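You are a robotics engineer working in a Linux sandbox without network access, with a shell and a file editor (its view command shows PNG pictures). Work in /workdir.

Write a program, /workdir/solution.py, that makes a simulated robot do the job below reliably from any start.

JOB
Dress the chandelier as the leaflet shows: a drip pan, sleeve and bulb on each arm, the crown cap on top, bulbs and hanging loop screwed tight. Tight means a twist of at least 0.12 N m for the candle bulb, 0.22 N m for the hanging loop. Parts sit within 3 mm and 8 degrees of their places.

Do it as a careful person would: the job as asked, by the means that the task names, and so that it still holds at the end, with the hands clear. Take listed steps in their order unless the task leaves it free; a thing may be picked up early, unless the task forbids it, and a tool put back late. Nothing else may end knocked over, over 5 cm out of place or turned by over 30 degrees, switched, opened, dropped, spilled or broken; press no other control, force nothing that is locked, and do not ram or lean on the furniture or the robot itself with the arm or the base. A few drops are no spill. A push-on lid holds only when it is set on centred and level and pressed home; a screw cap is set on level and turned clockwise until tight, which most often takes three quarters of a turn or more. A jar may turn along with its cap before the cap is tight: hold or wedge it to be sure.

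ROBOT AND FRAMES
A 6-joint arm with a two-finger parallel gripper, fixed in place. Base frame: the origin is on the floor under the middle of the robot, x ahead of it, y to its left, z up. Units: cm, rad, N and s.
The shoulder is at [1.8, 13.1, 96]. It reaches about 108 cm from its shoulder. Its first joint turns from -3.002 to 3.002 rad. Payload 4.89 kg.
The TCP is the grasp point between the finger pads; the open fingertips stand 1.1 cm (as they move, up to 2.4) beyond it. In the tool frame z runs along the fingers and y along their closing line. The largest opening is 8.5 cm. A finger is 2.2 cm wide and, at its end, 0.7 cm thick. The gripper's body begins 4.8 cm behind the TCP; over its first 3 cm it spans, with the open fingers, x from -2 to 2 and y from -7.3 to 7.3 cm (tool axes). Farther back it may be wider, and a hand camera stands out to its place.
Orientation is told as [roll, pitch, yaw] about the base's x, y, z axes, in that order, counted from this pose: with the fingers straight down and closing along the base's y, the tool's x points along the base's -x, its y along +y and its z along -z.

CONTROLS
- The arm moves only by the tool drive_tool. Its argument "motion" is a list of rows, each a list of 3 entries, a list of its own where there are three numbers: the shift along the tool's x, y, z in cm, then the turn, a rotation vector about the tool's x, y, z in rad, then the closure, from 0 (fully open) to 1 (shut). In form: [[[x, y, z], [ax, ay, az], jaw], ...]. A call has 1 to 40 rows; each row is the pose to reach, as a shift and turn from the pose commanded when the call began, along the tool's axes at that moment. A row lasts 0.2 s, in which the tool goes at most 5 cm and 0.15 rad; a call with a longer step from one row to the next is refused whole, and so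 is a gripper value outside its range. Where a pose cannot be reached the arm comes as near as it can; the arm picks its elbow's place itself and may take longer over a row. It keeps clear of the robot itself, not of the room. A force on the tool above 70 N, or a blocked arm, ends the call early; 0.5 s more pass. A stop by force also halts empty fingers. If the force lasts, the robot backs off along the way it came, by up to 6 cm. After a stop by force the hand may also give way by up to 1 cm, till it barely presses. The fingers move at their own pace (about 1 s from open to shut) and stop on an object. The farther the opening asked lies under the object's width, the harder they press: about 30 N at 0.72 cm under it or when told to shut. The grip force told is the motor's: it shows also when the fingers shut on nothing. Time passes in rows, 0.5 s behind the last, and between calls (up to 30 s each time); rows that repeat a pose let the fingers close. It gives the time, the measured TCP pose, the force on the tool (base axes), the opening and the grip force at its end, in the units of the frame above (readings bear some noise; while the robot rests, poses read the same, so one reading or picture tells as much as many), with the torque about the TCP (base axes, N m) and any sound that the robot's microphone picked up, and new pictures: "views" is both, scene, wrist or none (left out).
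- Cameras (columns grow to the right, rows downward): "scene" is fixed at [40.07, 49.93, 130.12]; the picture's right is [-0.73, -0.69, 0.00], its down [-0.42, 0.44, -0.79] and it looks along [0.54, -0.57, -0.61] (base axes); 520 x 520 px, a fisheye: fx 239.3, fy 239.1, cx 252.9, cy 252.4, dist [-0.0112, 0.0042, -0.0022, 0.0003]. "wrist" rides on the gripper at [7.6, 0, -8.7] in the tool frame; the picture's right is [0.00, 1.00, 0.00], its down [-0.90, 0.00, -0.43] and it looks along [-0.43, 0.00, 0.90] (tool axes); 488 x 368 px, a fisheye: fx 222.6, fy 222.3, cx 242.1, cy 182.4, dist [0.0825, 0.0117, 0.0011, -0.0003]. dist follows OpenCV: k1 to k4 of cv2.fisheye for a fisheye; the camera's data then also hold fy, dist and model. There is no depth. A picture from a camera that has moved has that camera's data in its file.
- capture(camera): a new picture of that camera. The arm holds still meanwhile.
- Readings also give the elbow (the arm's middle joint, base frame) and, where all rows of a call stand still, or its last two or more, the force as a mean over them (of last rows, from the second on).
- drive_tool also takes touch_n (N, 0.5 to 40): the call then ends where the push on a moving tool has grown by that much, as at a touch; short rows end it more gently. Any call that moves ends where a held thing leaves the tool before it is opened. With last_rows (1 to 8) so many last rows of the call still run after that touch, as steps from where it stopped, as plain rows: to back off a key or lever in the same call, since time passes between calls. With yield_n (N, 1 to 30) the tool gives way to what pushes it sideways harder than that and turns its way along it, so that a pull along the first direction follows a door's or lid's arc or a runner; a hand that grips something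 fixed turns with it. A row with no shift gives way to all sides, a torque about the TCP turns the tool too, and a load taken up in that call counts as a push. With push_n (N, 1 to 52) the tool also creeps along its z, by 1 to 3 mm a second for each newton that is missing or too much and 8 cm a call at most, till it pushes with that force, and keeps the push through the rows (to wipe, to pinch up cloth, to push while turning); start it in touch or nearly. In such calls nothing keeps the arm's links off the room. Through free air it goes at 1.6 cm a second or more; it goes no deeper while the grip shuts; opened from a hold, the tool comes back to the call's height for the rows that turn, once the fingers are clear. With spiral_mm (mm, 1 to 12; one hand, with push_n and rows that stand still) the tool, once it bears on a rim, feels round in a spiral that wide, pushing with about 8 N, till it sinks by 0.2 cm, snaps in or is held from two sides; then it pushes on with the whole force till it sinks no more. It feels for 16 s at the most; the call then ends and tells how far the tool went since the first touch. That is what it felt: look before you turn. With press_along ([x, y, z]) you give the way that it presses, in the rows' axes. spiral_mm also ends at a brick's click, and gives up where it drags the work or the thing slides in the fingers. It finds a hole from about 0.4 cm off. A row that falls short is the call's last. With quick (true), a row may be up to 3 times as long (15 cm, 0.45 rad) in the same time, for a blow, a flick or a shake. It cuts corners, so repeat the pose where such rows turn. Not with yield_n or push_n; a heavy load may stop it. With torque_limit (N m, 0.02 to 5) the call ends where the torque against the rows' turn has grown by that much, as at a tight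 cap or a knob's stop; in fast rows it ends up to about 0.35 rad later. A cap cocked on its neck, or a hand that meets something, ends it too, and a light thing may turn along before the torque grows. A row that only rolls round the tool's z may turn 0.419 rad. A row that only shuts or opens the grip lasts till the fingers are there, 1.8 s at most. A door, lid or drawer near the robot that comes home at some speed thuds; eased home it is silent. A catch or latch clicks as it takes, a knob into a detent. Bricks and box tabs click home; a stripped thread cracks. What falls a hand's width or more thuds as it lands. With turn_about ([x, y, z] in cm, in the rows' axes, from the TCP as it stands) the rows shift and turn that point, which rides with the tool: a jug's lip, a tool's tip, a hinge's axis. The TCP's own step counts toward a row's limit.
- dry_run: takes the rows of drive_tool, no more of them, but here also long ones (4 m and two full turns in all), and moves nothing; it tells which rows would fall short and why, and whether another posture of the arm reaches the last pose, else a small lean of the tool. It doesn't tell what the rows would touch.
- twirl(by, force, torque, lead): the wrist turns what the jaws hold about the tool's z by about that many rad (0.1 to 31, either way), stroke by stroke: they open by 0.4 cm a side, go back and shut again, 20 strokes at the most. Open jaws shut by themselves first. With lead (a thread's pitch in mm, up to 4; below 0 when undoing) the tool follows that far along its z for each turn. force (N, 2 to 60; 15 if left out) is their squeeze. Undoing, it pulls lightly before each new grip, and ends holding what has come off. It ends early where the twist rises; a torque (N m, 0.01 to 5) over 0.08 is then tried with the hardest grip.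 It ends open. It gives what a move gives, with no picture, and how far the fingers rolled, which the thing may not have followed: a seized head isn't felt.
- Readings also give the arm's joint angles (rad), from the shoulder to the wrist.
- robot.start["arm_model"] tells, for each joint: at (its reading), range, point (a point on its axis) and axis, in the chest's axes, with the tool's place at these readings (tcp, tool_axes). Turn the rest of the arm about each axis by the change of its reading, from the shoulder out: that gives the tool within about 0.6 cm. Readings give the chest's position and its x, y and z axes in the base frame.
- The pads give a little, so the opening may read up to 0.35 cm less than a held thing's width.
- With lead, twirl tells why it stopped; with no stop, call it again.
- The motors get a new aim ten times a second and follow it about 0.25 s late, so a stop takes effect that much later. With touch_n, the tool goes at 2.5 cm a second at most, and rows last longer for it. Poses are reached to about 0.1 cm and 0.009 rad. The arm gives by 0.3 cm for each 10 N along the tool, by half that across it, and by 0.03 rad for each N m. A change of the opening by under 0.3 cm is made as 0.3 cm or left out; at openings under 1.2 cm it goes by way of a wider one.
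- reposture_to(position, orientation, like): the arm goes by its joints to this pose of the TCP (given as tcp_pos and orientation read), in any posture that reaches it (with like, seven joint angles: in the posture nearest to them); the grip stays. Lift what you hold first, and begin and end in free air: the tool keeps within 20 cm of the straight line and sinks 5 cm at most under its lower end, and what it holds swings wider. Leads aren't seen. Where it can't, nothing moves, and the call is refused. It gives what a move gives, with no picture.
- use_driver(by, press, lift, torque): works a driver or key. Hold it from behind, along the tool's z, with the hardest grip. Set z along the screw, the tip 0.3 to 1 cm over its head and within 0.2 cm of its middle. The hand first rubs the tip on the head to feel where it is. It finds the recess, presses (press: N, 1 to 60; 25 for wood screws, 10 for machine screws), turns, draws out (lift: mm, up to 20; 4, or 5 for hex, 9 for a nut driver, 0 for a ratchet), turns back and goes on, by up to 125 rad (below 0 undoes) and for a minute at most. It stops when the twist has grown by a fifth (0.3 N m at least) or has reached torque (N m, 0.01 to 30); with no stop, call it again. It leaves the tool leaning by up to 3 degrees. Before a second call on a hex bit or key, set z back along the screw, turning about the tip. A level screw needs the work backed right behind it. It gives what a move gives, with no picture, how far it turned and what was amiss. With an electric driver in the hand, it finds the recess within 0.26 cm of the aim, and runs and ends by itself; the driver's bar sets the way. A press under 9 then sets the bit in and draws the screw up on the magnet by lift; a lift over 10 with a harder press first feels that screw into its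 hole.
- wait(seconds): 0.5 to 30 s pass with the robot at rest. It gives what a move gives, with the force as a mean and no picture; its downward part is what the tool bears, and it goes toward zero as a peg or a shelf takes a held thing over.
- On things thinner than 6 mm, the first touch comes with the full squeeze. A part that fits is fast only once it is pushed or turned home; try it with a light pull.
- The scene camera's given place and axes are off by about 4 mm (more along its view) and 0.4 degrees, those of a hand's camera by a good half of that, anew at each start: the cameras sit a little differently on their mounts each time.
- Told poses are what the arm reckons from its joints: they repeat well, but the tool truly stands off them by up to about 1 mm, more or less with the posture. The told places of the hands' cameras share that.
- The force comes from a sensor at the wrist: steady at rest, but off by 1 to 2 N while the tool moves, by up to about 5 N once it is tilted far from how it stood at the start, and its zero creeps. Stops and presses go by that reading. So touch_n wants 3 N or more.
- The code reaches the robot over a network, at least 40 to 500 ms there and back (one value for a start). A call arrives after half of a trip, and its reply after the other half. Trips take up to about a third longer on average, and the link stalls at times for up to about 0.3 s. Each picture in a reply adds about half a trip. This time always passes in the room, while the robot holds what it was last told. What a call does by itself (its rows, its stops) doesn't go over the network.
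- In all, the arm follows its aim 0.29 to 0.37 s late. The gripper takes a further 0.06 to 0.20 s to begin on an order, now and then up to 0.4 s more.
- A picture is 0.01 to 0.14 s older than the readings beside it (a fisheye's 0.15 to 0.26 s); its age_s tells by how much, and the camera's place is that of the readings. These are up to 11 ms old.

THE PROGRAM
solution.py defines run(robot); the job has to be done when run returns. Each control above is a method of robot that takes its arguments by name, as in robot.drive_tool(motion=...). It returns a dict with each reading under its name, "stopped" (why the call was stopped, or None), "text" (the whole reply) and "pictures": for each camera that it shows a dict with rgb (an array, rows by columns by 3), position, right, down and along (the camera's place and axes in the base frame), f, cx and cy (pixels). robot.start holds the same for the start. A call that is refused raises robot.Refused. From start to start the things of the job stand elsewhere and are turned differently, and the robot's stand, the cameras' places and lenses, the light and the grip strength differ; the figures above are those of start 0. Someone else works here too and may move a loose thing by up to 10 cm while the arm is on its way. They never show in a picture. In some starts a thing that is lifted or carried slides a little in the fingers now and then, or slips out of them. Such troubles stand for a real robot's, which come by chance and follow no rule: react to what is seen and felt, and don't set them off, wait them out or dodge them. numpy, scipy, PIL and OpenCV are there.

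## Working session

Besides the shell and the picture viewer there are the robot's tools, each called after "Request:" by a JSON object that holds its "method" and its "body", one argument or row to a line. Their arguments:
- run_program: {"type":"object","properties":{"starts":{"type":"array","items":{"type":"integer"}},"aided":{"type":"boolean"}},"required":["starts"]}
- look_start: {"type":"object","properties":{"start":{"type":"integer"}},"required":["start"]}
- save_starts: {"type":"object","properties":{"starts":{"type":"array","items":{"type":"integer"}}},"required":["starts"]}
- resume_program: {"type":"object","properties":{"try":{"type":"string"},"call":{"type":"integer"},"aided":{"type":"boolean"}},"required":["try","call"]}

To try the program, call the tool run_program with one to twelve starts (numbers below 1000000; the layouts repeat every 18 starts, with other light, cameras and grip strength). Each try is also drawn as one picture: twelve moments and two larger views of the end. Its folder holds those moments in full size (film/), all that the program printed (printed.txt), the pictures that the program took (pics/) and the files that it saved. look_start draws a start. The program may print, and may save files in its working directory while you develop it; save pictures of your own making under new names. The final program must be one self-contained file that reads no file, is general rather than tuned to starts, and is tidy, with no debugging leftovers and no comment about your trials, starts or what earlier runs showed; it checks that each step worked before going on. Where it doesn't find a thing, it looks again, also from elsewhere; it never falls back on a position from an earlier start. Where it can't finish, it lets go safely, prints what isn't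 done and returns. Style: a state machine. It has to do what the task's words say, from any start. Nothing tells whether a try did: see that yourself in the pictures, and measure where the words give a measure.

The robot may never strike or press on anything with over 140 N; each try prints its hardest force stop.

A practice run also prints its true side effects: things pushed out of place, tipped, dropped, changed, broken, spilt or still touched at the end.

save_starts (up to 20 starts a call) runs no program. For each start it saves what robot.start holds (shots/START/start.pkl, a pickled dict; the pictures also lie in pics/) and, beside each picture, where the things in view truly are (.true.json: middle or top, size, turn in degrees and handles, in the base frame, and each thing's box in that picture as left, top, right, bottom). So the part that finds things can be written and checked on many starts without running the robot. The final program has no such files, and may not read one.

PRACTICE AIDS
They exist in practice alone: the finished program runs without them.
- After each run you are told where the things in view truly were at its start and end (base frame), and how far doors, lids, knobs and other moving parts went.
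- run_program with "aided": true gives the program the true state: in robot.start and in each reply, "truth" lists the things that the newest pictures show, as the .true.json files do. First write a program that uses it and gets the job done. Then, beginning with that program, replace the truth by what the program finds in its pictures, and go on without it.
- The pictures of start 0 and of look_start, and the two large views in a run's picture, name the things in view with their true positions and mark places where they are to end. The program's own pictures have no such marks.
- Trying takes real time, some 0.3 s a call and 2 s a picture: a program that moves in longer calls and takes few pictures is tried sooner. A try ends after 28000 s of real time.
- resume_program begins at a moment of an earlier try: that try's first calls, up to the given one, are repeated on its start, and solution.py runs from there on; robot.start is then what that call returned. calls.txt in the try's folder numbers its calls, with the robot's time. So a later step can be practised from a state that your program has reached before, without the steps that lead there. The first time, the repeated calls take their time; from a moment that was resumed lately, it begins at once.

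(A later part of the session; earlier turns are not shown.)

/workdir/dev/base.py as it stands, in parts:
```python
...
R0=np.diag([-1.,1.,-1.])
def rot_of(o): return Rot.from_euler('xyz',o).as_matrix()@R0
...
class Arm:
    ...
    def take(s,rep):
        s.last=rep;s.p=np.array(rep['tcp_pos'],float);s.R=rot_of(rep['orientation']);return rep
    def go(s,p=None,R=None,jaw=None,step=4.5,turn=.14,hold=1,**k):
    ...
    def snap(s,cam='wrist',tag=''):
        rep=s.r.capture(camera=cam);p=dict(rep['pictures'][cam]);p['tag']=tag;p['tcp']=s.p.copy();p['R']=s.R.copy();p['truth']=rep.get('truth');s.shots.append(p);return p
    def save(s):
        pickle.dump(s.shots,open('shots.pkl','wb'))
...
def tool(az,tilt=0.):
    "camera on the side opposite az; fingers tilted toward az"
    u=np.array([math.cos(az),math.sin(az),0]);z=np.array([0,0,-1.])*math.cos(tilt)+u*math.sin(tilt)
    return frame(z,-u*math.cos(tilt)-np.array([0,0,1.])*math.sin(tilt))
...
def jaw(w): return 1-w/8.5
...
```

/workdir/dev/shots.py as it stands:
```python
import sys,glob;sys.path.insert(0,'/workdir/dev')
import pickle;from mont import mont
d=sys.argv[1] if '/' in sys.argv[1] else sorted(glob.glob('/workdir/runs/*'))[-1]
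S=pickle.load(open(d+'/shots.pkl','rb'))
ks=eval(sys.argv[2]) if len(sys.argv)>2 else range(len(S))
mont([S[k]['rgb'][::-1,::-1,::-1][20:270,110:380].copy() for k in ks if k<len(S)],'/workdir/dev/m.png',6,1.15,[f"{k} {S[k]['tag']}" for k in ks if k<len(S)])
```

```bash
cd /workdir; d=$(ls -d runs/* | tail -1); cat $d/log.txt | cut -c1-220
```

```text
go [ 0.03 -0.04  0.01] [-2.  0. -4.]
 still [ 0.03 -0.04 -0.01] [-2.  2. -4.]
 still [ 0.03 -0.04 -0.01] [-2.  2. -4.]
 fix [-0.05  0.02 -0.01] [-2.  2.  5.]
 fix [ 0.04 -0.05  0.  ] [ 4. -3.  0.]
 fix [-0.03  0.01  0.  ] [-4.  3.  0.]
 down [-0.04  0.01  0.02] [ 3. -3.  0.]
 down [ 0.03  0.03 -0.09] [ 3. -2.  0.]
go [0.04 0.02 0.03] [-1.  1.  2.]
 still [0.04 0.02 0.03] [-3.  2.  2.]
 still [0.04 0.02 0.04] [-3.  2.  2.]
 fix [-0.02 -0.06  0.02] [-3.  2.  2.]
 fix [0.06 0.02 0.03] [-3.  2.  2.]
 fix [-0.07  0.01 -0.06] [ 5. -3. -7.]
 down [ 0.04 -0.03  0.08] [-3.  2.  2.]
 down [-0.05  0.   -0.06] [-3.  2.  2.]
go [0.09 0.02 0.07] [ 3. -3. -1.]
 still [0.1  0.01 0.07] [ 5. -2. -1.]
 still [0.1  0.01 0.07] [ 5. -2. -1.]
 fix [0.   0.04 0.  ] [-2.  2.  1.]
 fix [0.   0.04 0.  ] [-2.  2.  1.]
 fix [-0.01  0.03  0.01] [ 5. -2. -1.]
 down [-0.07 -0.04 -0.02] [-2.  2.  1.]
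 down [ 0.05 -0.03  0.  ] [-2.  2.  1.]
grip 128.8 [51.28, -24.69, 95.65] F [0.0, 4.0, 0.1] T [-0.14, -0.28, -0.01] 3.43 17.6  [([51.6, -24.9, 94.4], 100.0, 0)]
 turn 133.1 [51.99, -24.68, 95.57] F [1.5, 1.6, 4.6] T [0.02, 0.06, 0.01] 3.43 18.1  [([51.6, -24.9, 94.4], -15.0, 0)]
grip 143.4 [51.24, -24.67, 95.52] F [-2.0, 1.7, -0.9] T [-0.24, -0.32, -0.02] 3.43 15.9  [([51.6, -24.9, 94.4], -15.0, 0)]
 turn 147.7 [52.03, -24.68, 95.45] F [2.7, 4.2, 1.2] T [-0.11, 0.05, 0.03] 3.43 15.8  [([51.6, -24.9, 94.3], -130.0, 0)]
grip 157.9 [51.25, -24.68, 95.42] F [-2.1, 1.5, -0.9] T [-0.21, -0.29, -0.04] 3.43 15.7  [([51.6, -24.9, 94.3], -130.0, 0)]
 turn 162.1 [51.98, -24.66, 95.35] F [0.8, 0.1, 1.0] T [-0.08, 0.09, -0.02] 3.43 16.0  [([51.6, -24.9, 94.2], 116.0, 0)]
grip 172.2 [51.21, -24.67, 95.4] F [-1.9, 1.2, -0.7] T [-0.17, -0.27, 0.01] 3.43 16.1  [([51.6, -24.9, 94.2], 116.0, 0)]
 turn 176.5 [52.07, -24.65, 95.33] F [4.8, 1.9, 2.3] T [-0.13, -0.06, 0.0] 3.43 16.4  [([51.6, -24.9, 94.1], 1.0, 0)]
grip 186.8 [51.22, -24.67, 95.26] F [-1.7, 0.8, -0.4] T [-0.11, -0.23, 0.0] 3.41 17.4  [([51.6, -24.9, 94.1], 1.0, 0)]
 turn 191.1 [52.04, -24.66, 95.18] F [1.7, 0.4, 1.5] T [-0.06, 0.12, -0.02] 3.41 17.3  [([51.6, -24.9, 94.0], -114.0, 0)]
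grip 201.2 [51.3, -24.69, 95.21] F [-2.2, 1.6, -0.5] T [-0.21, -0.31, 0.01] 3.43 16.2  [([51.6, -24.9, 94.0], -114.0, 0)]
 turn 205.5 [51.96, -24.7, 95.13] F [1.1, 0.5, 1.2] T [-0.09, 0.11, -0.02] 3.43 16.1  [([51.6, -24.9, 94.0], 131.0, 0)]
grip 216.1 [51.26, -24.7, 95.17] F [-0.1, 4.1, 1.5] T [-0.16, -0.25, -0.05] 3.43 15.6  [([51.6, -24.9, 94.0], 131.0, 0)]
 turn 220.1 [51.94, -24.64, 95.1] F [1.5, 0.8, 1.2] T [-0.12, 0.11, -0.04] 3.43 15.9 stopped in row 17: the torque grew by the amount asked; the commanded  [([51.6, -24.9, 93.9], 25.0, 0)]
grip 231.1 [51.27, -24.68, 95.02] F [-1.7, 1.4, -0.6] T [-0.2, -0.23, -0.03] 3.41 16.5  [([51.6, -24.9, 93.9], 25.0, 0)]
 turn 234.9 [51.89, -24.63, 94.99] F [1.9, -0.6, 1.1] T [-0.11, 0.18, -0.04] 3.41 16.0 stopped in row 16: the torque grew by the amount asked; the commanded  [([51.6, -24.9, 93.8], -73.0, 0)]
grip 245.6 [51.27, -24.69, 94.99] F [-1.7, 1.3, -0.2] T [-0.16, -0.23, -0.01] 3.43 16.2  [([51.6, -24.9, 93.8], -73.0, 0)]
 turn 249.4 [51.92, -24.55, 94.91] F [3.9, 0.9, 1.2] T [-0.08, -0.13, -0.03] 3.43 16.4 stopped in row 16: the torque grew by the amount asked; the commanded  [([51.6, -24.9, 93.8], -170.0, 0)]
grip 259.7 [51.23, -24.67, 94.87] F [-0.5, 2.8, -0.2] T [-0.15, -0.24, -0.03] 3.43 18.4  [([51.6, -24.9, 93.8], -170.0, 0)]
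 step 261.0 [51.23, -24.65, 94.84] F [-1.9, 2.0, -0.3] T [-0.19, -0.25, 0.01] 3.43 19.0  [([51.6, -24.9, 93.7], -174.0, 0)]
 step 262.2 [51.25, -24.63, 94.83] F [-1.9, 0.8, -0.7] T [-0.16, -0.22, 0.04] 3.43 18.9  [([51.6, -24.9, 93.7], -177.0, 0)]
 step 263.4 [51.27, -24.61, 94.83] F [-1.6, 1.8, -0.6] T [-0.23, -0.21, 0.01] 3.43 18.7  [([51.6, -24.9, 93.7], 180.0, 0)]
 step 264.7 [51.32, -24.59, 94.84] F [-2.0, 0.8, -0.5] T [-0.14, -0.22, 0.04] 3.43 18.5  [([51.6, -24.9, 93.7], 176.0, 0)]
 step 265.9 [51.34, -24.57, 94.84] F [-1.7, 1.5, -0.3] T [-0.17, -0.18, 0.07] 3.43 18.4  [([51.6, -24.9, 93.7], 173.0, 0)]
 step 267.1 [51.36, -24.55, 94.84] F [-1.4, 0.9, -0.2] T [-0.15, -0.18, 0.02] 3.43 18.1  [([51.6, -24.9, 93.7], 169.0, 0)]
 step 268.4 [51.36, -24.51, 94.84] F [-1.6, 1.1, -0.3] T [-0.18, -0.25, 0.06] 3.43 18.6  [([51.6, -24.9, 93.7], 166.0, 0)]
 step 269.6 [51.39, -24.5, 94.84] F [-1.8, 1.3, -0.2] T [-0.16, -0.17, 0.06] 3.43 18.5  [([51.6, -24.9, 93.7], 162.0, 0)]
 step 270.8 [51.41, -24.49, 94.83] F [-1.2, 1.3, 0.2] T [-0.22, -0.2, 0.07] 3.43 18.2  [([51.6, -24.9, 93.7], 159.0, 0)]
 step 272.1 [51.46, -24.47, 94.84] F [-1.6, 0.9, 0.1] T [-0.16, -0.18, 0.05] 3.43 18.6  [([51.6, -24.9, 93.7], 156.0, 0)]
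 step 273.3 [51.49, -24.46, 94.84] F [-1.5, 1.6, -0.1] T [-0.18, -0.16, 0.07] 3.43 18.6  [([51.6, -24.9, 93.7], 152.0, 0)]
 step 274.5 [51.51, -24.45, 94.84] F [-1.0, 1.2, 0.4] T [-0.25, -0.17, 0.05] 3.43 18.4  [([51.6, -24.9, 93.7], 149.0, 0)]
 step 275.8 [51.53, -24.47, 94.83] F [-1.0, 1.3, 0.1] T [-0.16, -0.12, 0.06] 3.43 19.0  [([51.6, -24.9, 93.7], 145.0, 0)]
 step 277.0 [51.55, -24.46, 94.83] F [-0.6, 1.5, 0.1] T [-0.22, -0.09, 0.03] 3.43 18.7  [([51.6, -24.9, 93.7], 142.0, 0)]
 step 278.2 [51.6, -24.43, 94.83] F [-1.9, 1.6, 0.3] T [-0.24, -0.16, 0.08] 3.43 18.5  [([51.6, -24.9, 93.7], 138.0, 0)]
 step 280.4 [51.62, -24.43, 94.83] F [-1.4, 2.1, 0.0] T [-0.18, -0.15, 0.1] 3.43 18.3  [([51.6, -24.9, 93.7], 135.0, 0)]
 step 281.6 [51.65, -24.43, 94.83] F [-1.2, 2.3, 0.3] T [-0.17, -0.12, 0.06] 3.43 18.1  [([51.6, -24.9, 93.7], 131.0, 0)]
 step 282.9 [51.68, -24.44, 94.8] F [-0.6, 1.9, 0.5] T [-0.17, -0.08, 0.07] 3.43 18.6  [([51.6, -24.9, 93.7], 128.0, 0)]
 step 284.1 [51.71, -24.44, 94.8] F [-0.6, 2.2, 0.5] T [-0.2, -0.03, 0.09] 3.43 18.8  [([51.6, -24.9, 93.7], 125.0, 0)]
 step 285.3 [51.72, -24.46, 94.82] F [-0.7, 2.3, 0.3] T [-0.15, -0.04, 0.12] 3.43 18.3  [([51.6, -24.9, 93.7], 121.0, 0)]
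 step 286.7 [51.74, -24.46, 94.82] F [0.1, 2.5, -0.3] T [-0.17, -0.05, 0.13] 3.43 18.1  [([51.6, -24.9, 93.7], 118.0, 0)]
 step 287.9 [51.77, -24.47, 94.82] F [-0.3, 2.9, -1.0] T [-0.12, -0.05, 0.18] 3.43 18.9  [([51.6, -24.9, 93.7], 115.0, 0)]
 step 289.2 [51.79, -24.49, 94.81] F [0.0, 3.2, -0.7] T [-0.13, -0.01, 0.18] 3.43 18.4  [([51.6, -24.9, 93.7], 111.0, 0)]
 step 290.4 [51.82, -24.5, 94.8] F [0.6, 2.9, -0.5] T [-0.16, 0.01, 0.22] 3.43 18.9  [([51.6, -24.9, 93.7], 108.0, 0)]
 step 291.6 [51.84, -24.52, 94.8] F [0.4, 2.6, -1.3] T [-0.09, -0.02, 0.2] 3.43 19.1  [([51.6, -24.9, 93.7], 105.0, 0)]
 step 292.9 [51.87, -24.51, 94.79] F [0.1, 2.9, -0.8] T [-0.12, -0.03, 0.22] 3.43 18.6  [([51.6, -24.9, 93.7], 101.0, 0)]
end 295.9 [51.9, -24.56, 94.87] F [0.6, 0.6, 0.8] T [-0.07, 0.05, -0.02] 4.64 0.1  [([51.6, -24.9, 93.7], 101.0, 0)]
```

```bash
cd /workdir; cat > dev/kin.py <<'E'
UP = np.array([0., 0., 1.])
def heading(a): return np.array([math.cos(a), math.sin(a), 0.])
class Kinematics:
    """Closed-form model of the six-joint arm, sized from the robot's own description."""

    def __init__(self, start):
        model = start['arm_model']
        live = [0, 1, 3, 4, 5, 6]
        point, axis = np.array(model['point'])[live], np.array(model['axis'])[live]
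        self.low, self.high = np.array(model['range'])[live].T
        self.origin = np.array(start['chest position']) + point[0]

        def across(v):
            return np.linalg.norm(v - axis[1] * (v @ axis[1]))
        wrist = point[4] + axis[4] * ((point[5] - point[4]) @ axis[4])
        self.upper, self.fore = across(point[2] - point[1]), across(point[3] - point[2])
        self.side = (wrist - point[0]) @ axis[1]
        self.link = across(wrist - point[3])
        self.hand = np.linalg.norm(np.array(model['tcp']) - wrist)

    def chain(self, q):
        """For joint angles (n, 6): TCP, tool axes, the arm's side axis, elbow, forearm end and wrist."""
        q = np.atleast_2d(q)
        zero = np.zeros(len(q))
        out = np.stack([np.cos(q[:, 0]), np.sin(q[:, 0]), zero], 1)
        side = np.stack([-out[:, 1], out[:, 0], zero], 1)

        def lean(a):
            return out * np.sin(a)[:, None] + UP * np.cos(a)[:, None]
        pitch = q[:, 1] + q[:, 2] - q[:, 3]
        elbow = self.origin + self.upper * lean(q[:, 1])
        end = elbow + self.fore * lean(q[:, 1] + q[:, 2])
        link = lean(pitch + np.pi / 2)
        wrist = end + self.side * side + self.link * link
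        z = lean(pitch + np.pi) * np.sin(q[:, 4:5]) + side * np.cos(q[:, 4:5])
        x = -link * np.cos(q[:, 5:]) - np.cross(z, link) * np.sin(q[:, 5:])
        return wrist + self.hand * z, np.stack([x, np.cross(z, x), z], 2), side, elbow, end, wrist

    def solve(self, p, R):
        """Joint angles (n, 6) for poses, and how far (rad) each stays from limits and singular postures."""
        p, R = np.atleast_2d(p), np.reshape(R, (-1, 3, 3))
        z = R[:, :, 2]
        w = p - self.hand * z - self.origin
        flat = np.maximum(np.hypot(w[:, 0], w[:, 1]), self.side + 1e-6)
        q1 = np.arctan2(w[:, 1], w[:, 0]) - np.arcsin(self.side / flat)
        out = np.stack([np.cos(q1), np.sin(q1), 0 * q1], 1)
        q5 = np.arccos(np.clip(z[:, 1] * out[:, 0] - z[:, 0] * out[:, 1], -1, 1))
        pitch = np.arctan2(-(z * out).sum(1), -z[:, 2])
        link = out * np.cos(pitch)[:, None] - UP * np.sin(pitch)[:, None]
        q6 = np.arctan2(-(R[:, :, 0] * np.cross(z, link)).sum(1), -(R[:, :, 0] * link).sum(1))
        w = w - self.link * link
        r, h = (w * out).sum(1), w[:, 2]
        bend = (r * r + h * h - self.upper ** 2 - self.fore ** 2) / (2 * self.upper * self.fore)
        q3 = np.arccos(np.clip(bend, -1, 1))
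        q2 = np.arctan2(r, h) - np.arctan2(self.fore * np.sin(q3), self.upper + self.fore * np.cos(q3))
        q = np.stack([q1, q2, q3, q2 + q3 - pitch, q5, q6], 1)
        slack = np.minimum(q - self.low, self.high - q).min(1)
        return q, np.minimum.reduce([slack, q3 - .2, 2.6 - q3, q5 - .3, np.pi - .3 - q5])
E
cat > dev/t.py <<'E'
exec(open('dev/base.py').read());exec(open('dev/kin.py').read())
for i in (0,1,7,9):
    s=pickle.load(open(f'shots/{i}/start.pkl','rb'));K=Kinematics(s)
    q=np.array(s['joint angles'])[[0,1,3,4,5,6]]
    print(K.upper,K.fore,K.side,K.link,K.hand,K.chain(q)[0],s['tcp_pos'],K.solve(s['tcp_pos'],rot_of(s['orientation']))[0]-q)
q=np.random.uniform([-1,-.5,.3,0,.5,-3],[1,1,2.4,3,2.6,3],(5,6));p,R=K.chain(q)[:2];print((K.solve(p,R)[0]-q).round(3))
a=heading(math.radians(-45))*math.cos(.227)-UP*math.sin(.227)
for az in (135,-45):
  R=tool(math.radians(az));p=np.array([80.9,-39,76.35])+.8*heading(math.radians(-45));print(K.solve(p,R))
  for b in range(-60,61,30):
    print(az,b,K.solve([61.5,-15,104],tool(math.radians(b+(180 if az==135 else 0)),math.radians(-103 if az==135 else 103))))
E
python3 dev/t.py
```

```text
42.49815834352442 39.20109544143027 13.401898000000003 9.998964678703404 24.205024076485905 [[ 38.93872245  24.68719995 116.52204172]] [38.89, 24.71, 116.45] [[ 0.00119934  0.00054502  0.00090155 -0.00065072  0.00041253  0.00119875]]
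42.495141086251444 39.20079124335246 13.403632 9.996297718807133 24.200004125241612 [[ 55.88305273  -3.89396618 119.20801792]] [55.91, -3.94, 119.2] [[-0.00080784  0.00068678 -0.00046889  0.0002179  -0.00020367  0.00119216]]
42.503104404499595 39.20089922423675 13.402341999999999 9.999894871507943 24.198016760652163 [[ 16.68008887 -44.42635787 120.58145084]] [16.7, -44.41, 120.55] [[ 0.0003193  -0.00043154  0.00118971  0.00075817 -0.00020367  0.0003193 ]]
42.496061878930114 39.20686917823671 13.398035999999998 9.995948466610809 24.20900251341446 [[  6.83065955  46.04110057 121.14149982]] [6.79, 46.04, 121.18] [[ 0.00075827 -0.00051869 -0.00028096  0.00020035 -0.00020367  0.00075827]]
[[ 0. -0.  0.  0.  0.  0.]
 [ 0.  0.  0.  0.  0.  0.]
 [-0. -0.  0.  0.  0.  0.]
 [ 0.  0. -0. -0.  0.  0.]
 [-0.  0. -0. -0.  0. -0.]]
(array([[-0.64066169,  1.0978609 ,  0.86023494,  1.95809584,  1.57079633,
        -2.99685618]]), array([0.05747382]))
135 -60 (array([[-0.18512064,  0.8042105 ,  1.95363955,  4.66951224,  2.403477  ,
         2.88498403]]), array([0.09523776]))
135 -30 (array([[-0.48101303,  0.73572302,  2.24480506,  4.77841611,  1.61228996,
         3.13200744]]), array([-0.07767744]))
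135 0 (array([[-0.82897447,  0.73281336,  2.21886204,  4.85173948,  0.76937805,
        -2.9008887 ]]), array([-0.08698948]))
135 30 (array([[-0.96074536,  0.74788053,  1.78268104,  5.31426119,  0.24253982,
        -1.93854541]]), array([-0.54951119]))
135 60 (array([[-0.92154995,  0.68991768,  1.46573891,  0.04757746,  0.45507111,
        -0.49134208]]), array([0.15507111]))
(array([[-0.64066169,  1.0978609 ,  0.86023494,  1.95809584,  1.57079633,
         0.14473647]]), array([0.66023494]))
-45 -60 (array([[-0.18512064,  0.8042105 ,  1.95363955,  4.66951224,  2.403477  ,
        -0.25660863]]), array([0.09523776]))
-45 -30 (array([[-0.48101303,  0.73572302,  2.24480506,  4.77841611,  1.61228996,
        -0.00958521]]), array([-0.01366611]))
-45 0 (array([[-0.82897447,  0.73281336,  2.21886204,  4.85173948,  0.76937805,
         0.24070396]]), array([-0.08698948]))
-45 30 (array([[-0.96074536,  0.74788053,  1.78268104,  5.31426119,  0.24253982,
         1.20304725]]), array([-0.54951119]))
-45 60 (array([[-0.92154995,  0.68991768,  1.46573891,  0.04757746,  0.45507111,
         2.65025058]]), array([0.15507111]))
```

```bash
cd /workdir; cat > dev/e1.py <<'E'
def run(robot):
    A=Arm(robot);Z=np.array([0,0,1.]);S=np.array([61.52,-15.02,0]);rad=math.radians
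    out=open('log.txt','w')
    def P(*a): print(*a,file=out,flush=True)
    def sh(tag,r,n='loop'): P(tag,r['clock'],r['tcp_pos'],'F',r['contact_force'],'T',r['torque'],r['gripper_width'],r['gripper_force'],(r['stopped'] or '')[:50],[(t['centre'],t['yaw'],t['tilt']) for t in r['truth'] if n in t['name']])
    c=np.array([64.2,-54.7,0]);R=tool(rad(-30))
    A.go(c+115*Z,R);A.go(c+80*Z,R,jaw=jaw(6.5));A.go(c+76.35*Z,R);A.snap(tag='cap');sh('grip',A.go(jaw=jaw(4.3),hold=2),'cap')
    A.go(c+108*Z,R);A.go(S+108*Z,R);A.go(S+103*Z,R);A.snap(tag='over');sh('over',A.go(S+103*Z,R),'cap')
    sh('down',A.go(S+98*Z,R,step=.3,touch_n=7),'cap');A.snap(tag='down')
    sh('open',A.go(jaw=jaw(6.5),hold=2),'cap');sh('up',A.go(S+108*Z,R),'cap');A.snap(tag='left')
    R=tool(rad(-45));c=np.array([80.9,-39,0])+.8*heading(rad(-45))
    A.go(c+100*Z,R);A.go(c+80*Z,R,jaw=jaw(6));A.go(c+76.45*Z,R);A.snap(tag='loop');sh('grip',A.go(jaw=jaw(3.8),hold=2))
    A.go(c+86*Z,R);A.snap(tag='lift');c=np.array([66,-58,0]);R=tool(rad(165));A.go(c+86*Z,R);sh('put',A.go(c+76.5*Z,R))
    sh('open',A.go(jaw=jaw(6),hold=2));A.go(c+84*Z,R)
    R=tool(rad(165),rad(-35));g=c+74.85*Z;p=g-1.9*R[:,2]+.1*R[:,0]*0
    A.go(p+5*Z,R);sh('at',A.go(p,R,step=1));A.snap(tag='at');sh('grip',A.go(jaw=jaw(3.8),hold=2));sh('lift',A.go(p+32*Z,R));A.snap(tag='lift')
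    A.go(None,tool(rad(-100),0));R=tool(rad(0),rad(68))
    def at(zb): return S+(zb+3.8)*Z-1.9*R[:,2]
    A.go(at(106),R);A.snap(tag='high');sh('over',A.go(at(100.8),R));A.snap(tag='over')
    sh('down',A.go(at(98.5),R,step=.2,touch_n=6));A.snap(tag='down')
    sh('open',A.go(jaw=jaw(6),hold=2));sh('away',A.go(A.p-6*R[:,2]));A.snap(tag='left')
    sh('up',A.go(S+112*Z,R0));A.snap(tag='above')
    A.save()
E
cat dev/base.py dev/kin.py dev/e1.py > solution.py
```

```text
(no output)
```

Request:
{"method": "run_program", "body": {
  "starts": [11],
  "aided": true
}}

```text
start 11: the program ran to its end; ended at 74 s after 44 calls; force stops 0; side effects: none; picture: runs/009_start11/film.png
truly, at the start (base frame, cm): drip pan middle [45.4, -2.1, 74.8], turned 32.0 degrees; candle sleeve middle [43.1, 17.0, 77.5], turned -74.0 degrees; drip pan middle [49.3, 31.5, 74.8], turned 3.0 degrees; candle sleeve middle [60.1, -2.2, 77.5], turned 21.0 degrees; drip pan middle [50.1, 20.9, 74.8], turned 80.0 degrees; candle sleeve middle [52.9, -17.6, 77.5], turned 10.0 degrees; drip pan middle [80.4, -22.0, 74.8], turned 155.0 degrees; candle sleeve middle [66.5, 29.0, 77.5], turned 140.0 degrees; crown cap middle [64.2, -54.7, 74.7], turned 27.0 degrees; candle bulb middle [52.1, -56.7, 75.7], turned -126.0 degrees; candle bulb middle [77.6, -50.2, 75.7], turned 101.0 degrees; candle bulb middle [64.2, -6.0, 75.7], turned 60.0 degrees; candle bulb middle [52.2, -48.9, 75.7], turned -146.0 degrees; hanging loop middle [80.9, -39.0, 75.0], turned 45.0 degrees
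truly, at the end (base frame, cm): drip pan middle [45.4, -2.1, 74.8], turned 32.0 degrees; candle sleeve middle [43.1, 17.0, 77.5], turned -74.0 degrees; drip pan middle [49.3, 31.5, 74.8], turned 3.0 degrees; candle sleeve middle [60.1, -2.2, 77.5], turned 21.0 degrees; drip pan middle [50.1, 20.9, 74.8], turned 80.0 degrees; candle sleeve middle [52.9, -17.6, 77.5], turned 10.0 degrees; drip pan middle [80.4, -22.0, 74.8], turned 155.0 degrees; candle sleeve middle [66.5, 29.0, 77.5], turned 140.0 degrees; crown cap middle [61.6, -15.0, 98.0], turned 27.0 degrees; candle bulb middle [52.1, -56.7, 75.7], turned -126.0 degrees; candle bulb middle [77.6, -50.2, 75.7], turned 101.0 degrees; candle bulb middle [64.2, -6.0, 75.7], turned 60.0 degrees; candle bulb middle [52.2, -48.9, 75.7], turned -146.0 degrees; hanging loop middle [67.4, -58.6, 75.0], turned -108.0 degrees; bulb block middle [59.0, -38.5, 75.3], turned -90.0 degrees; peg board middle [59.0, 7.5, 75.3], turned -90.0 degrees
```

```bash
cd /workdir; d=$(ls -d runs/* | tail -1); cat $d/log.txt | cut -c1-220; python3 dev/shots.py x; tail -1 $d/calls.txt
```

```text
grip 8.5 [64.24, -54.69, 76.43] F [0.0, 0.2, 3.6] T [-0.07, 0.05, 0.01] 4.8 18.2  [([64.2, -54.6, 74.8], 27.0, 0)]
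over 16.9 [61.49, -15.06, 103.03] F [-0.3, 0.4, -0.6] T [-0.09, -0.05, 0.0] 4.8 18.0  [([61.5, -15.0, 101.4], 27.0, 0)]
down 20.4 [61.6, -15.03, 99.59] F [0.1, -0.5, 1.1] T [0.02, -0.02, 0.0] 4.8 17.7 stopped in row 14: the force on the tool changed b [([61.6, -15.0, 98.0], 27.0, 0)]
open 22.5 [61.6, -15.03, 99.59] F [0.2, -0.6, 0.8] T [0.05, 0.03, 0.0] 6.51 0.1  [([61.6, -15.0, 98.0], 27.0, 0)]
up 23.9 [61.5, -15.02, 108.01] F [-0.3, -0.4, -0.1] T [0.03, -0.06, -0.02] 6.51 0.1  [([61.6, -15.0, 98.0], 27.0, 0)]
grip 32.3 [81.41, -39.52, 76.45] F [0.3, 0.1, 0.7] T [-0.02, 0.04, -0.02] 4.16 16.5  [([80.9, -39.0, 75.0], 46.0, 103)]
put 40.7 [66.04, -57.93, 76.51] F [0.0, -0.2, -0.1] T [0.0, 0.01, 0.0] 4.16 16.2  [([66.7, -58.1, 75.0], -104.0, 103)]
open 42.5 [66.05, -57.94, 76.52] F [-0.1, -0.3, 0.4] T [0.01, 0.0, 0.0] 6.01 0.1  [([66.7, -58.2, 75.0], -104.0, 103)]
at 48.2 [64.89, -57.71, 76.36] F [-2.3, 1.0, -1.3] T [-0.12, -0.34, -0.02] 6.01 0.0  [([66.7, -58.2, 75.0], -104.0, 103)]
grip 50.6 [64.89, -57.72, 76.57] F [-2.1, 0.7, -0.6] T [-0.1, -0.41, -0.04] 3.81 0.1 stopped in row 3: the held thing left the tool; th [([67.4, -58.6, 75.0], -108.0, 98)]
lift 53.2 [64.88, -57.72, 108.42] F [-2.5, 1.1, -2.3] T [-0.14, -0.44, -0.05] 3.81 0.0  [([67.4, -58.6, 75.0], -108.0, 98)]
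over 63.0 [59.71, -15.11, 105.31] F [-3.0, 0.8, -4.4] T [0.06, -0.73, -0.06] 3.81 0.1  [([67.4, -58.6, 75.0], -108.0, 98)]
down 66.7 [59.76, -15.0, 103.03] F [-2.9, 1.0, -4.1] T [0.06, -0.65, -0.09] 3.81 0.1  [([67.4, -58.6, 75.0], -108.0, 98)]
open 69.0 [59.76, -15.0, 103.04] F [-2.9, 1.3, -4.1] T [0.05, -0.66, -0.12] 6.01 0.1  [([67.4, -58.6, 75.0], -108.0, 98)]
away 70.4 [54.26, -14.97, 105.24] F [-2.2, 0.9, -4.5] T [0.08, -0.67, -0.09] 6.01 0.1  [([67.4, -58.6, 75.0], -108.0, 98)]
up 73.5 [61.48, -15.0, 112.03] F [-0.6, -0.1, -0.1] T [-0.01, -0.08, -0.03] 6.01 0.1  [([67.4, -58.6, 75.0], -108.0, 98)]
44 73.7 s capture
```

View /workdir/dev/m.png

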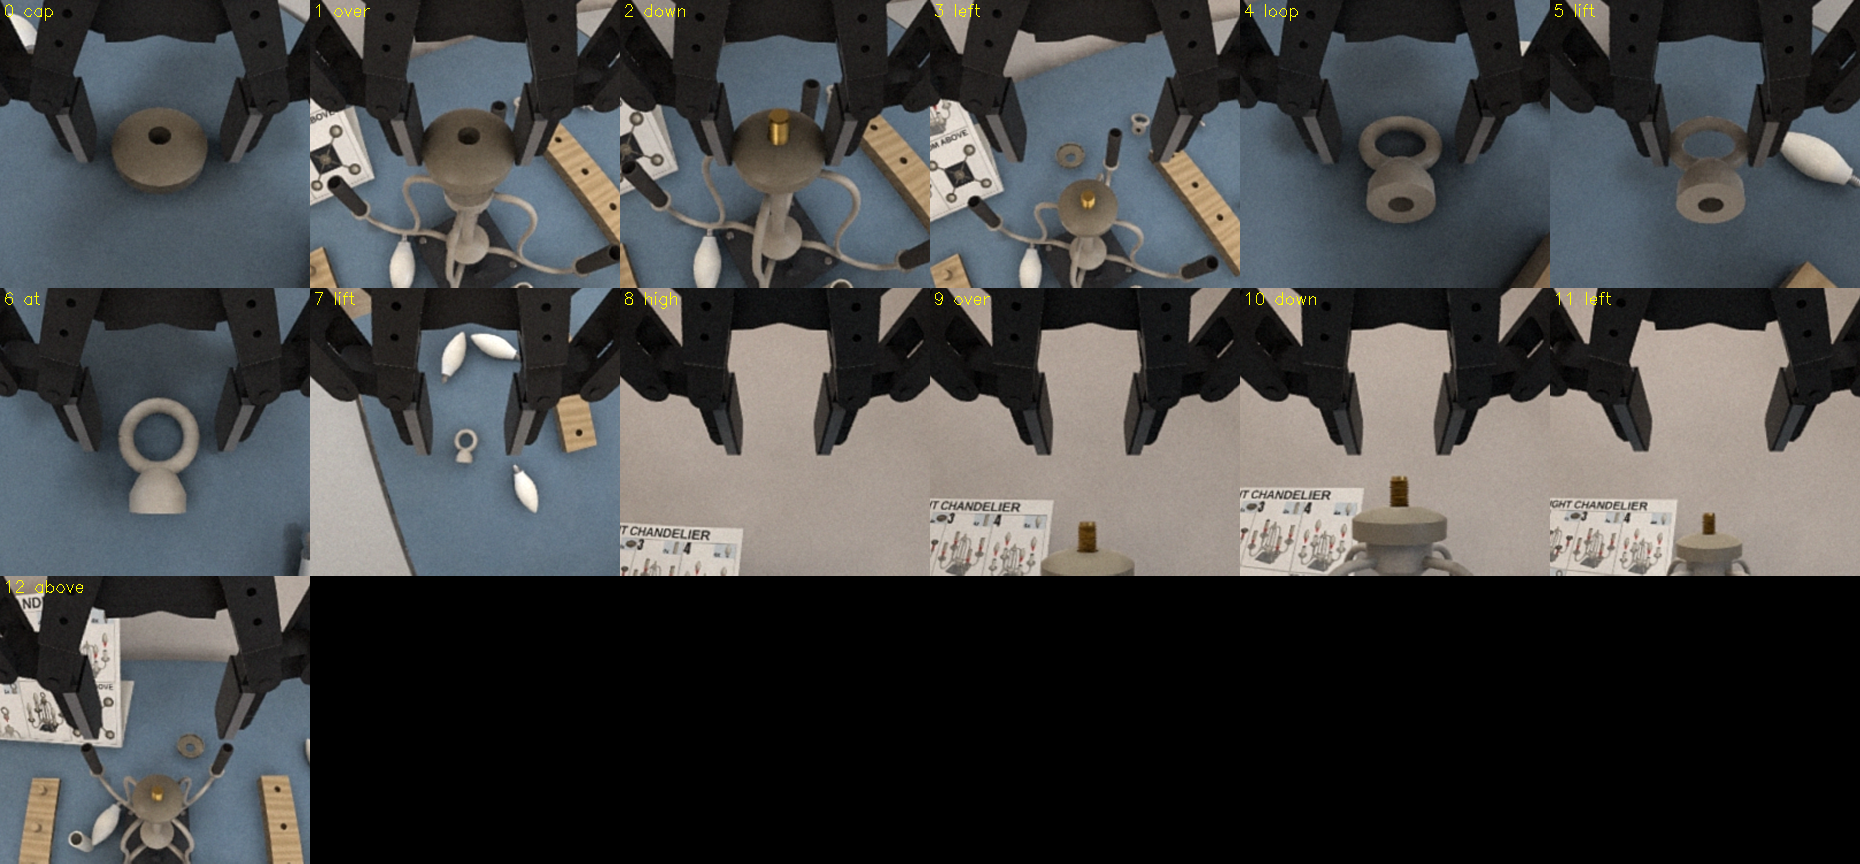

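```bash
cd /workdir; sed -n 23,27p runs/009_start11/calls.txt; cat > dev/e1.py <<'E'
def run(robot):
    A=Arm(robot);Z=np.array([0,0,1.]);S=np.array([61.57,-15.02,0]);rad=math.radians;A.jaw=jaw(6)
    out=open('log.txt','w')
    def P(*a): print(*a,file=out,flush=True)
    def sh(tag,r,n='loop'): P(tag,r['clock'],r['tcp_pos'],'F',r['contact_force'],'T',r['torque'],r['gripper_width'],r['gripper_force'],(r['stopped'] or '')[:50],[(t['centre'],t['yaw'],t['tilt']) for t in r['truth'] if n in t['name']])
    c=np.array([60,-68,0]);R=tool(rad(165))
    A.go(A.p+6*Z);A.go(c+84*Z,R)
    for w in (8.5,7,5.6,4.5,3.5,2.5):
        A.go(c+77.2*Z,R,jaw=jaw(w),hold=4);sh('touch',A.go(c+74*Z,R,step=.1,touch_n=3),'x');sh('   more',A.go(A.p-.15*Z,R),'x');A.go(c+77.2*Z,R)
    R=tool(rad(165),rad(-35));A.go(c+80*Z,R,jaw=jaw(3.5));A.go(c+77.5*Z,R);sh('touch',A.go(c+74*Z,R,step=.1,touch_n=3),'x');A.go(c+86*Z,R)
    a=heading(rad(166))*math.cos(.227)-Z*math.sin(.227);g=np.array([66.7,-58.2,75.0])-2.3*a
    R=tool(rad(166),rad(-35));p=g-1.35*R[:,2]
    A.go(p+5*Z,R,jaw=jaw(4.6));sh('at',A.go(p,R,step=1));A.snap(tag='at');sh('grip',A.go(jaw=jaw(2.2),hold=2));A.snap(tag='grip');sh('lift',A.go(p+32*Z,R));A.snap(tag='lift')
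    A.go(None,tool(rad(-100),0));R=tool(rad(0),rad(68))
    def at(zb): return S+(zb+.7)*Z-1.35*R[:,2]
    A.go(at(106),R);A.snap(tag='high');sh('over',A.go(at(100.8),R));A.snap(tag='over')
    sh('down',A.go(at(99),R,step=.2,touch_n=6));A.snap(tag='down')
    sh('open',A.go(jaw=jaw(5),hold=2));sh('away',A.go(A.p-6*R[:,2]));A.snap(tag='left')
    sh('up',A.go(S+112*Z,R0));A.snap(tag='above')
    A.save()
E
cat dev/base.py dev/kin.py dev/e1.py > solution.py
```

```text
23 39.0 s drive_tool
24 40.7 s drive_tool
25 42.5 s drive_tool
26 43.9 s drive_tool
27 46.0 s drive_tool
```

Request:
{"method": "resume_program", "body": {
  "try": "009_start11",
  "call": 25,
  "aided": true
}}

```text
start 11: the program ran to its end; ended at 131 s after 49 calls; force stops 0; side effects: none; picture: runs/010_start11/film.png
truly, at the start (base frame, cm): drip pan middle [45.4, -2.1, 74.8], turned 32.0 degrees; candle sleeve middle [43.1, 17.0, 77.5], turned -74.0 degrees; drip pan middle [49.3, 31.5, 74.8], turned 3.0 degrees; candle sleeve middle [60.1, -2.2, 77.5], turned 21.0 degrees; drip pan middle [50.1, 20.9, 74.8], turned 80.0 degrees; candle sleeve middle [52.9, -17.6, 77.5], turned 10.0 degrees; drip pan middle [80.4, -22.0, 74.8], turned 155.0 degrees; candle sleeve middle [66.5, 29.0, 77.5], turned 140.0 degrees; crown cap middle [64.2, -54.7, 74.7], turned 27.0 degrees; candle bulb middle [52.1, -56.7, 75.7], turned -126.0 degrees; candle bulb middle [77.6, -50.2, 75.7], turned 101.0 degrees; candle bulb middle [64.2, -6.0, 75.7], turned 60.0 degrees; candle bulb middle [52.2, -48.9, 75.7], turned -146.0 degrees; hanging loop middle [80.9, -39.0, 75.0], turned 45.0 degrees
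truly, at the end (base frame, cm): drip pan middle [45.4, -2.1, 74.8], turned 32.0 degrees; candle sleeve middle [43.1, 17.0, 77.5], turned -74.0 degrees; drip pan middle [49.3, 31.5, 74.8], turned 3.0 degrees; candle sleeve middle [60.1, -2.2, 77.5], turned 21.0 degrees; drip pan middle [50.1, 20.9, 74.8], turned 80.0 degrees; candle sleeve middle [52.9, -17.6, 77.5], turned 10.0 degrees; drip pan middle [80.4, -22.0, 74.8], turned 155.0 degrees; candle sleeve middle [66.5, 29.0, 77.5], turned 140.0 degrees; crown cap middle [61.6, -15.0, 98.0], turned 27.0 degrees; candle bulb middle [52.1, -56.7, 75.7], turned -126.0 degrees; candle bulb middle [77.6, -50.2, 75.7], turned 101.0 degrees; candle bulb middle [64.2, -6.0, 75.7], turned 60.0 degrees; candle bulb middle [52.2, -48.9, 75.7], turned -146.0 degrees; hanging loop middle [61.5, -15.0, 102.6], turned 83.0 degrees; bulb block middle [59.0, -38.5, 75.3], turned -90.0 degrees; peg board middle [59.0, 7.5, 75.3], turned -90.0 degrees
```

```bash
cd /workdir; d=$(ls -d runs/* | tail -1); cat $d/log.txt | cut -c1-220; python3 dev/shots.py x; tail -1 $d/calls.txt
```

```text
touch 53.0 [60.05, -67.99, 75.2] F [-0.3, 0.3, 1.4] T [-0.03, -0.05, 0.0] 8.47 0.0 stopped in row 24: the force on the tool changed b []
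   more 54.3 [60.06, -68.01, 75.17] F [-0.1, 0.2, 4.2] T [0.0, -0.02, -0.09] 8.51 1.0  []
touch 61.6 [60.02, -67.99, 75.72] F [0.2, 0.3, 1.1] T [-0.04, 0.01, 0.0] 7.0 0.1 stopped in row 18: the force on the tool changed b []
   more 62.9 [60.01, -67.99, 75.71] F [-0.2, 0.4, 2.6] T [-0.04, -0.02, 0.01] 7.0 0.3  []
touch 69.7 [59.97, -68.0, 76.05] F [0.1, -0.1, 1.1] T [-0.04, 0.03, 0.0] 5.61 0.2 stopped in row 15: the force on the tool changed b []
   more 70.9 [59.97, -68.02, 76.05] F [-0.6, 1.0, 4.5] T [-0.06, -0.02, -0.02] 5.61 0.7  []
touch 77.0 [60.04, -67.95, 76.27] F [0.4, 0.0, 1.0] T [-0.03, 0.03, -0.03] 4.49 0.0 stopped in row 12: the force on the tool changed b []
   more 78.2 [60.06, -67.98, 76.27] F [-0.7, 1.4, 4.6] T [-0.09, -0.04, 0.03] 4.51 0.4  []
touch 84.1 [60.02, -67.99, 76.39] F [0.1, 0.1, 1.4] T [-0.03, -0.01, -0.01] 3.48 0.0 stopped in row 11: the force on the tool changed b []
   more 85.3 [60.04, -68.0, 76.39] F [0.6, -0.1, 3.1] T [-0.05, -0.03, 0.02] 3.48 0.4  []
touch 91.3 [60.04, -68.02, 76.47] F [-0.1, 0.0, 1.2] T [-0.01, -0.03, 0.02] 2.49 0.1 stopped in row 11: the force on the tool changed b []
   more 92.5 [60.05, -68.05, 76.47] F [-0.2, 1.0, 4.5] T [-0.12, 0.0, 0.01] 2.49 0.0  []
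touch 100.3 [60.03, -68.02, 76.56] F [-2.1, 1.0, -0.8] T [-0.1, -0.36, -0.03] 3.48 0.1 stopped in row 13: the force on the tool changed b []
at 105.9 [68.07, -58.63, 76.66] F [-2.2, 1.2, -1.5] T [-0.14, -0.35, -0.07] 4.6 0.1  [([66.7, -58.2, 75.0], -104.0, 103)]
grip 108.7 [68.07, -58.62, 76.66] F [-2.4, 1.6, -1.6] T [-0.16, -0.37, -0.08] 2.55 15.8  [([66.7, -58.2, 75.0], -103.0, 103)]
lift 111.6 [68.15, -58.38, 108.59] F [-2.4, 1.3, -2.9] T [-0.16, -0.45, -0.06] 2.55 16.0  [([66.8, -58.0, 106.9], -103.0, 103)]
over 121.2 [60.35, -15.07, 101.97] F [-2.9, 1.4, -4.3] T [0.05, -0.59, -0.14] 2.55 15.9  [([61.6, -15.0, 103.7], 85.0, 0)]
down 123.7 [60.28, -15.01, 100.91] F [-2.6, 1.7, -3.9] T [0.07, -0.64, -0.14] 2.55 15.9 stopped in row 8: the force on the tool changed by [([61.5, -15.0, 102.6], 83.0, 0)]
open 125.8 [60.37, -15.05, 100.89] F [-2.8, 1.5, -4.0] T [0.06, -0.65, -0.15] 4.99 0.0  [([61.5, -15.0, 102.6], 83.0, 0)]
away 127.3 [54.84, -14.99, 103.07] F [-2.3, 1.0, -4.4] T [0.06, -0.66, -0.09] 4.99 0.0  [([61.5, -15.0, 102.6], 83.0, 0)]
up 130.4 [61.46, -15.09, 112.09] F [0.2, 0.3, 0.3] T [-0.07, 0.02, -0.02] 4.99 0.0  [([61.5, -15.0, 102.6], 83.0, 0)]
74 130.6 s capture
```

View /workdir/dev/m.png

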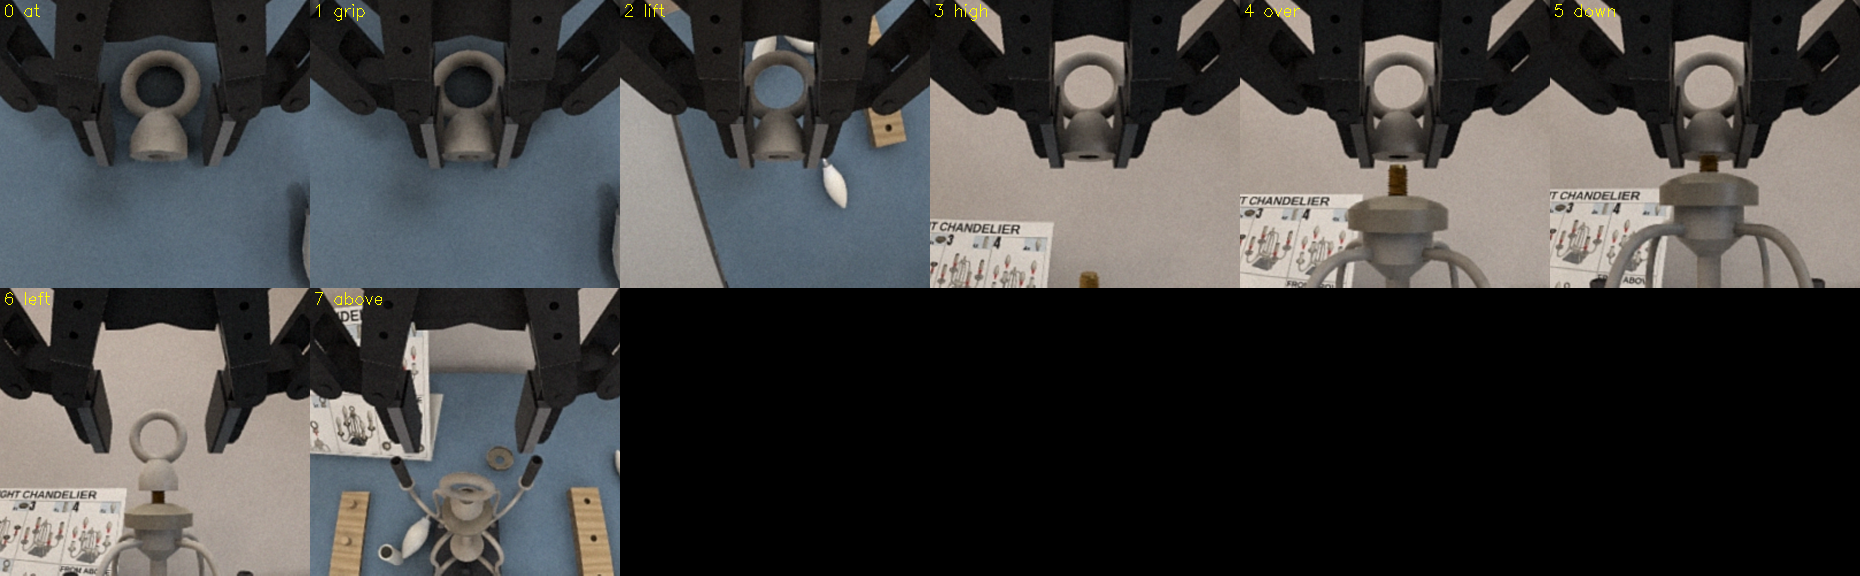

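```bash
cd /workdir; cat > dev/e1.py <<'E'
def run(robot):
    A=Arm(robot);Z=np.array([0,0,1.]);S=np.array([61.53,-15.02,0]);rad=math.radians;A.jaw=jaw(5.5)
    out=open('log.txt','w')
    def P(*a): print(*a,file=out,flush=True)
    def sh(tag,r,n='loop'): P(tag,r['tcp_pos'][2],round(math.degrees(r['orientation'][2])),'F',r['contact_force'],'T',r['torque'][2],r['gripper_width'],r['gripper_force'],(r['stopped'] or '')[:50],r.get('sound',''),[(t['centre'][2],t['yaw']) for t in r['truth'] if n in t['name']])
    def roll(by,dz=0,**k):
        n=math.ceil(abs(by)/.3)
        return A.take(robot.drive_tool(motion=[[[0,0,dz*i/n],[0,0,by*i/n],A.jaw] for i in list(range(1,n+1))+[n]],**k))
    z=104.8
    A.go(S+112*Z,tool(rad(83)));A.go(S+z*Z,tool(rad(83)))
    for k in range(22):
        r=A.go(S+z*Z,tool(rad(83)));r=A.go(jaw=1,hold=2)
        if k==0:sh('grip',r);A.snap()
        r=roll(math.pi,.05,torque_limit=.15);z-=.05;sh('turn',r)
        if r['stopped']:break
        A.go(jaw=jaw(5.5),hold=1);roll(-math.pi)
    for k in range(22):
        r=roll(.04 if k<10 else .12);sh('step',r)
        if r['joint angles'][6]>2.9:
            A.go(jaw=jaw(5.5),hold=1);roll(-math.pi);A.go(jaw=1,hold=2)
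    print(r['text'])
    sh('open',A.go(jaw=jaw(5.5),hold=1));A.go(S+110*Z);A.snap()
    A.save()
E
cat dev/base.py dev/kin.py dev/e1.py > solution.py
```

```text
(no output)
```

Request:
{"method": "resume_program", "body": {
  "try": "010_start11",
  "call": 74,
  "aided": true
}}

```text
start 11: the program ran to its end; ended at 318 s after 89 calls; force stops 0; side effects: none; picture: runs/011_start11/film.png
truly, at the start (base frame, cm): drip pan middle [45.4, -2.1, 74.8], turned 32.0 degrees; candle sleeve middle [43.1, 17.0, 77.5], turned -74.0 degrees; drip pan middle [49.3, 31.5, 74.8], turned 3.0 degrees; candle sleeve middle [60.1, -2.2, 77.5], turned 21.0 degrees; drip pan middle [50.1, 20.9, 74.8], turned 80.0 degrees; candle sleeve middle [52.9, -17.6, 77.5], turned 10.0 degrees; drip pan middle [80.4, -22.0, 74.8], turned 155.0 degrees; candle sleeve middle [66.5, 29.0, 77.5], turned 140.0 degrees; crown cap middle [64.2, -54.7, 74.7], turned 27.0 degrees; candle bulb middle [52.1, -56.7, 75.7], turned -126.0 degrees; candle bulb middle [77.6, -50.2, 75.7], turned 101.0 degrees; candle bulb middle [64.2, -6.0, 75.7], turned 60.0 degrees; candle bulb middle [52.2, -48.9, 75.7], turned -146.0 degrees; hanging loop middle [80.9, -39.0, 75.0], turned 45.0 degrees
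truly, at the end (base frame, cm): drip pan middle [45.4, -2.1, 74.8], turned 32.0 degrees; candle sleeve middle [43.1, 17.0, 77.5], turned -74.0 degrees; drip pan middle [49.3, 31.5, 74.8], turned 3.0 degrees; candle sleeve middle [60.1, -2.2, 77.5], turned 21.0 degrees; drip pan middle [50.1, 20.9, 74.8], turned 80.0 degrees; candle sleeve middle [52.9, -17.6, 77.5], turned 10.0 degrees; drip pan middle [80.4, -22.0, 74.8], turned 155.0 degrees; candle sleeve middle [66.5, 29.0, 77.5], turned 140.0 degrees; crown cap middle [61.6, -15.0, 98.0], turned 27.0 degrees; candle bulb middle [52.1, -56.7, 75.7], turned -126.0 degrees; candle bulb middle [77.6, -50.2, 75.7], turned 101.0 degrees; candle bulb middle [64.2, -6.0, 75.7], turned 60.0 degrees; candle bulb middle [52.2, -48.9, 75.7], turned -146.0 degrees; hanging loop middle [61.5, -15.0, 101.7], turned 67.0 degrees; bulb block middle [59.0, -38.5, 75.3], turned -90.0 degrees; peg board middle [59.0, 7.5, 75.3], turned -90.0 degrees
clock: 306.0
tcp_pos: [62.88, -15.18, 104.24]
orientation: [-0.019, 0.033, 2.797]
contact_force: [46.8, -4.8, 0.5]
torque: [0.16, -0.73, 0.35]
gripper_width: 3.37
gripper_force: 27.0
joint angles: [-0.503, 0.195, 0.0, 1.62, 1.845, 1.545, 2.985]
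elbow: [13.61, -3.41, 137.69]
joints allow a turn about the tool's z of: [0.0, -5.934]
chest position: [0.14, -0.02, 96.0]
chest axes: [[1.0, 0.0, -0.0016], [0.0, 1.0, 0.0002], [0.0016, -0.0002, 1.0]]
```

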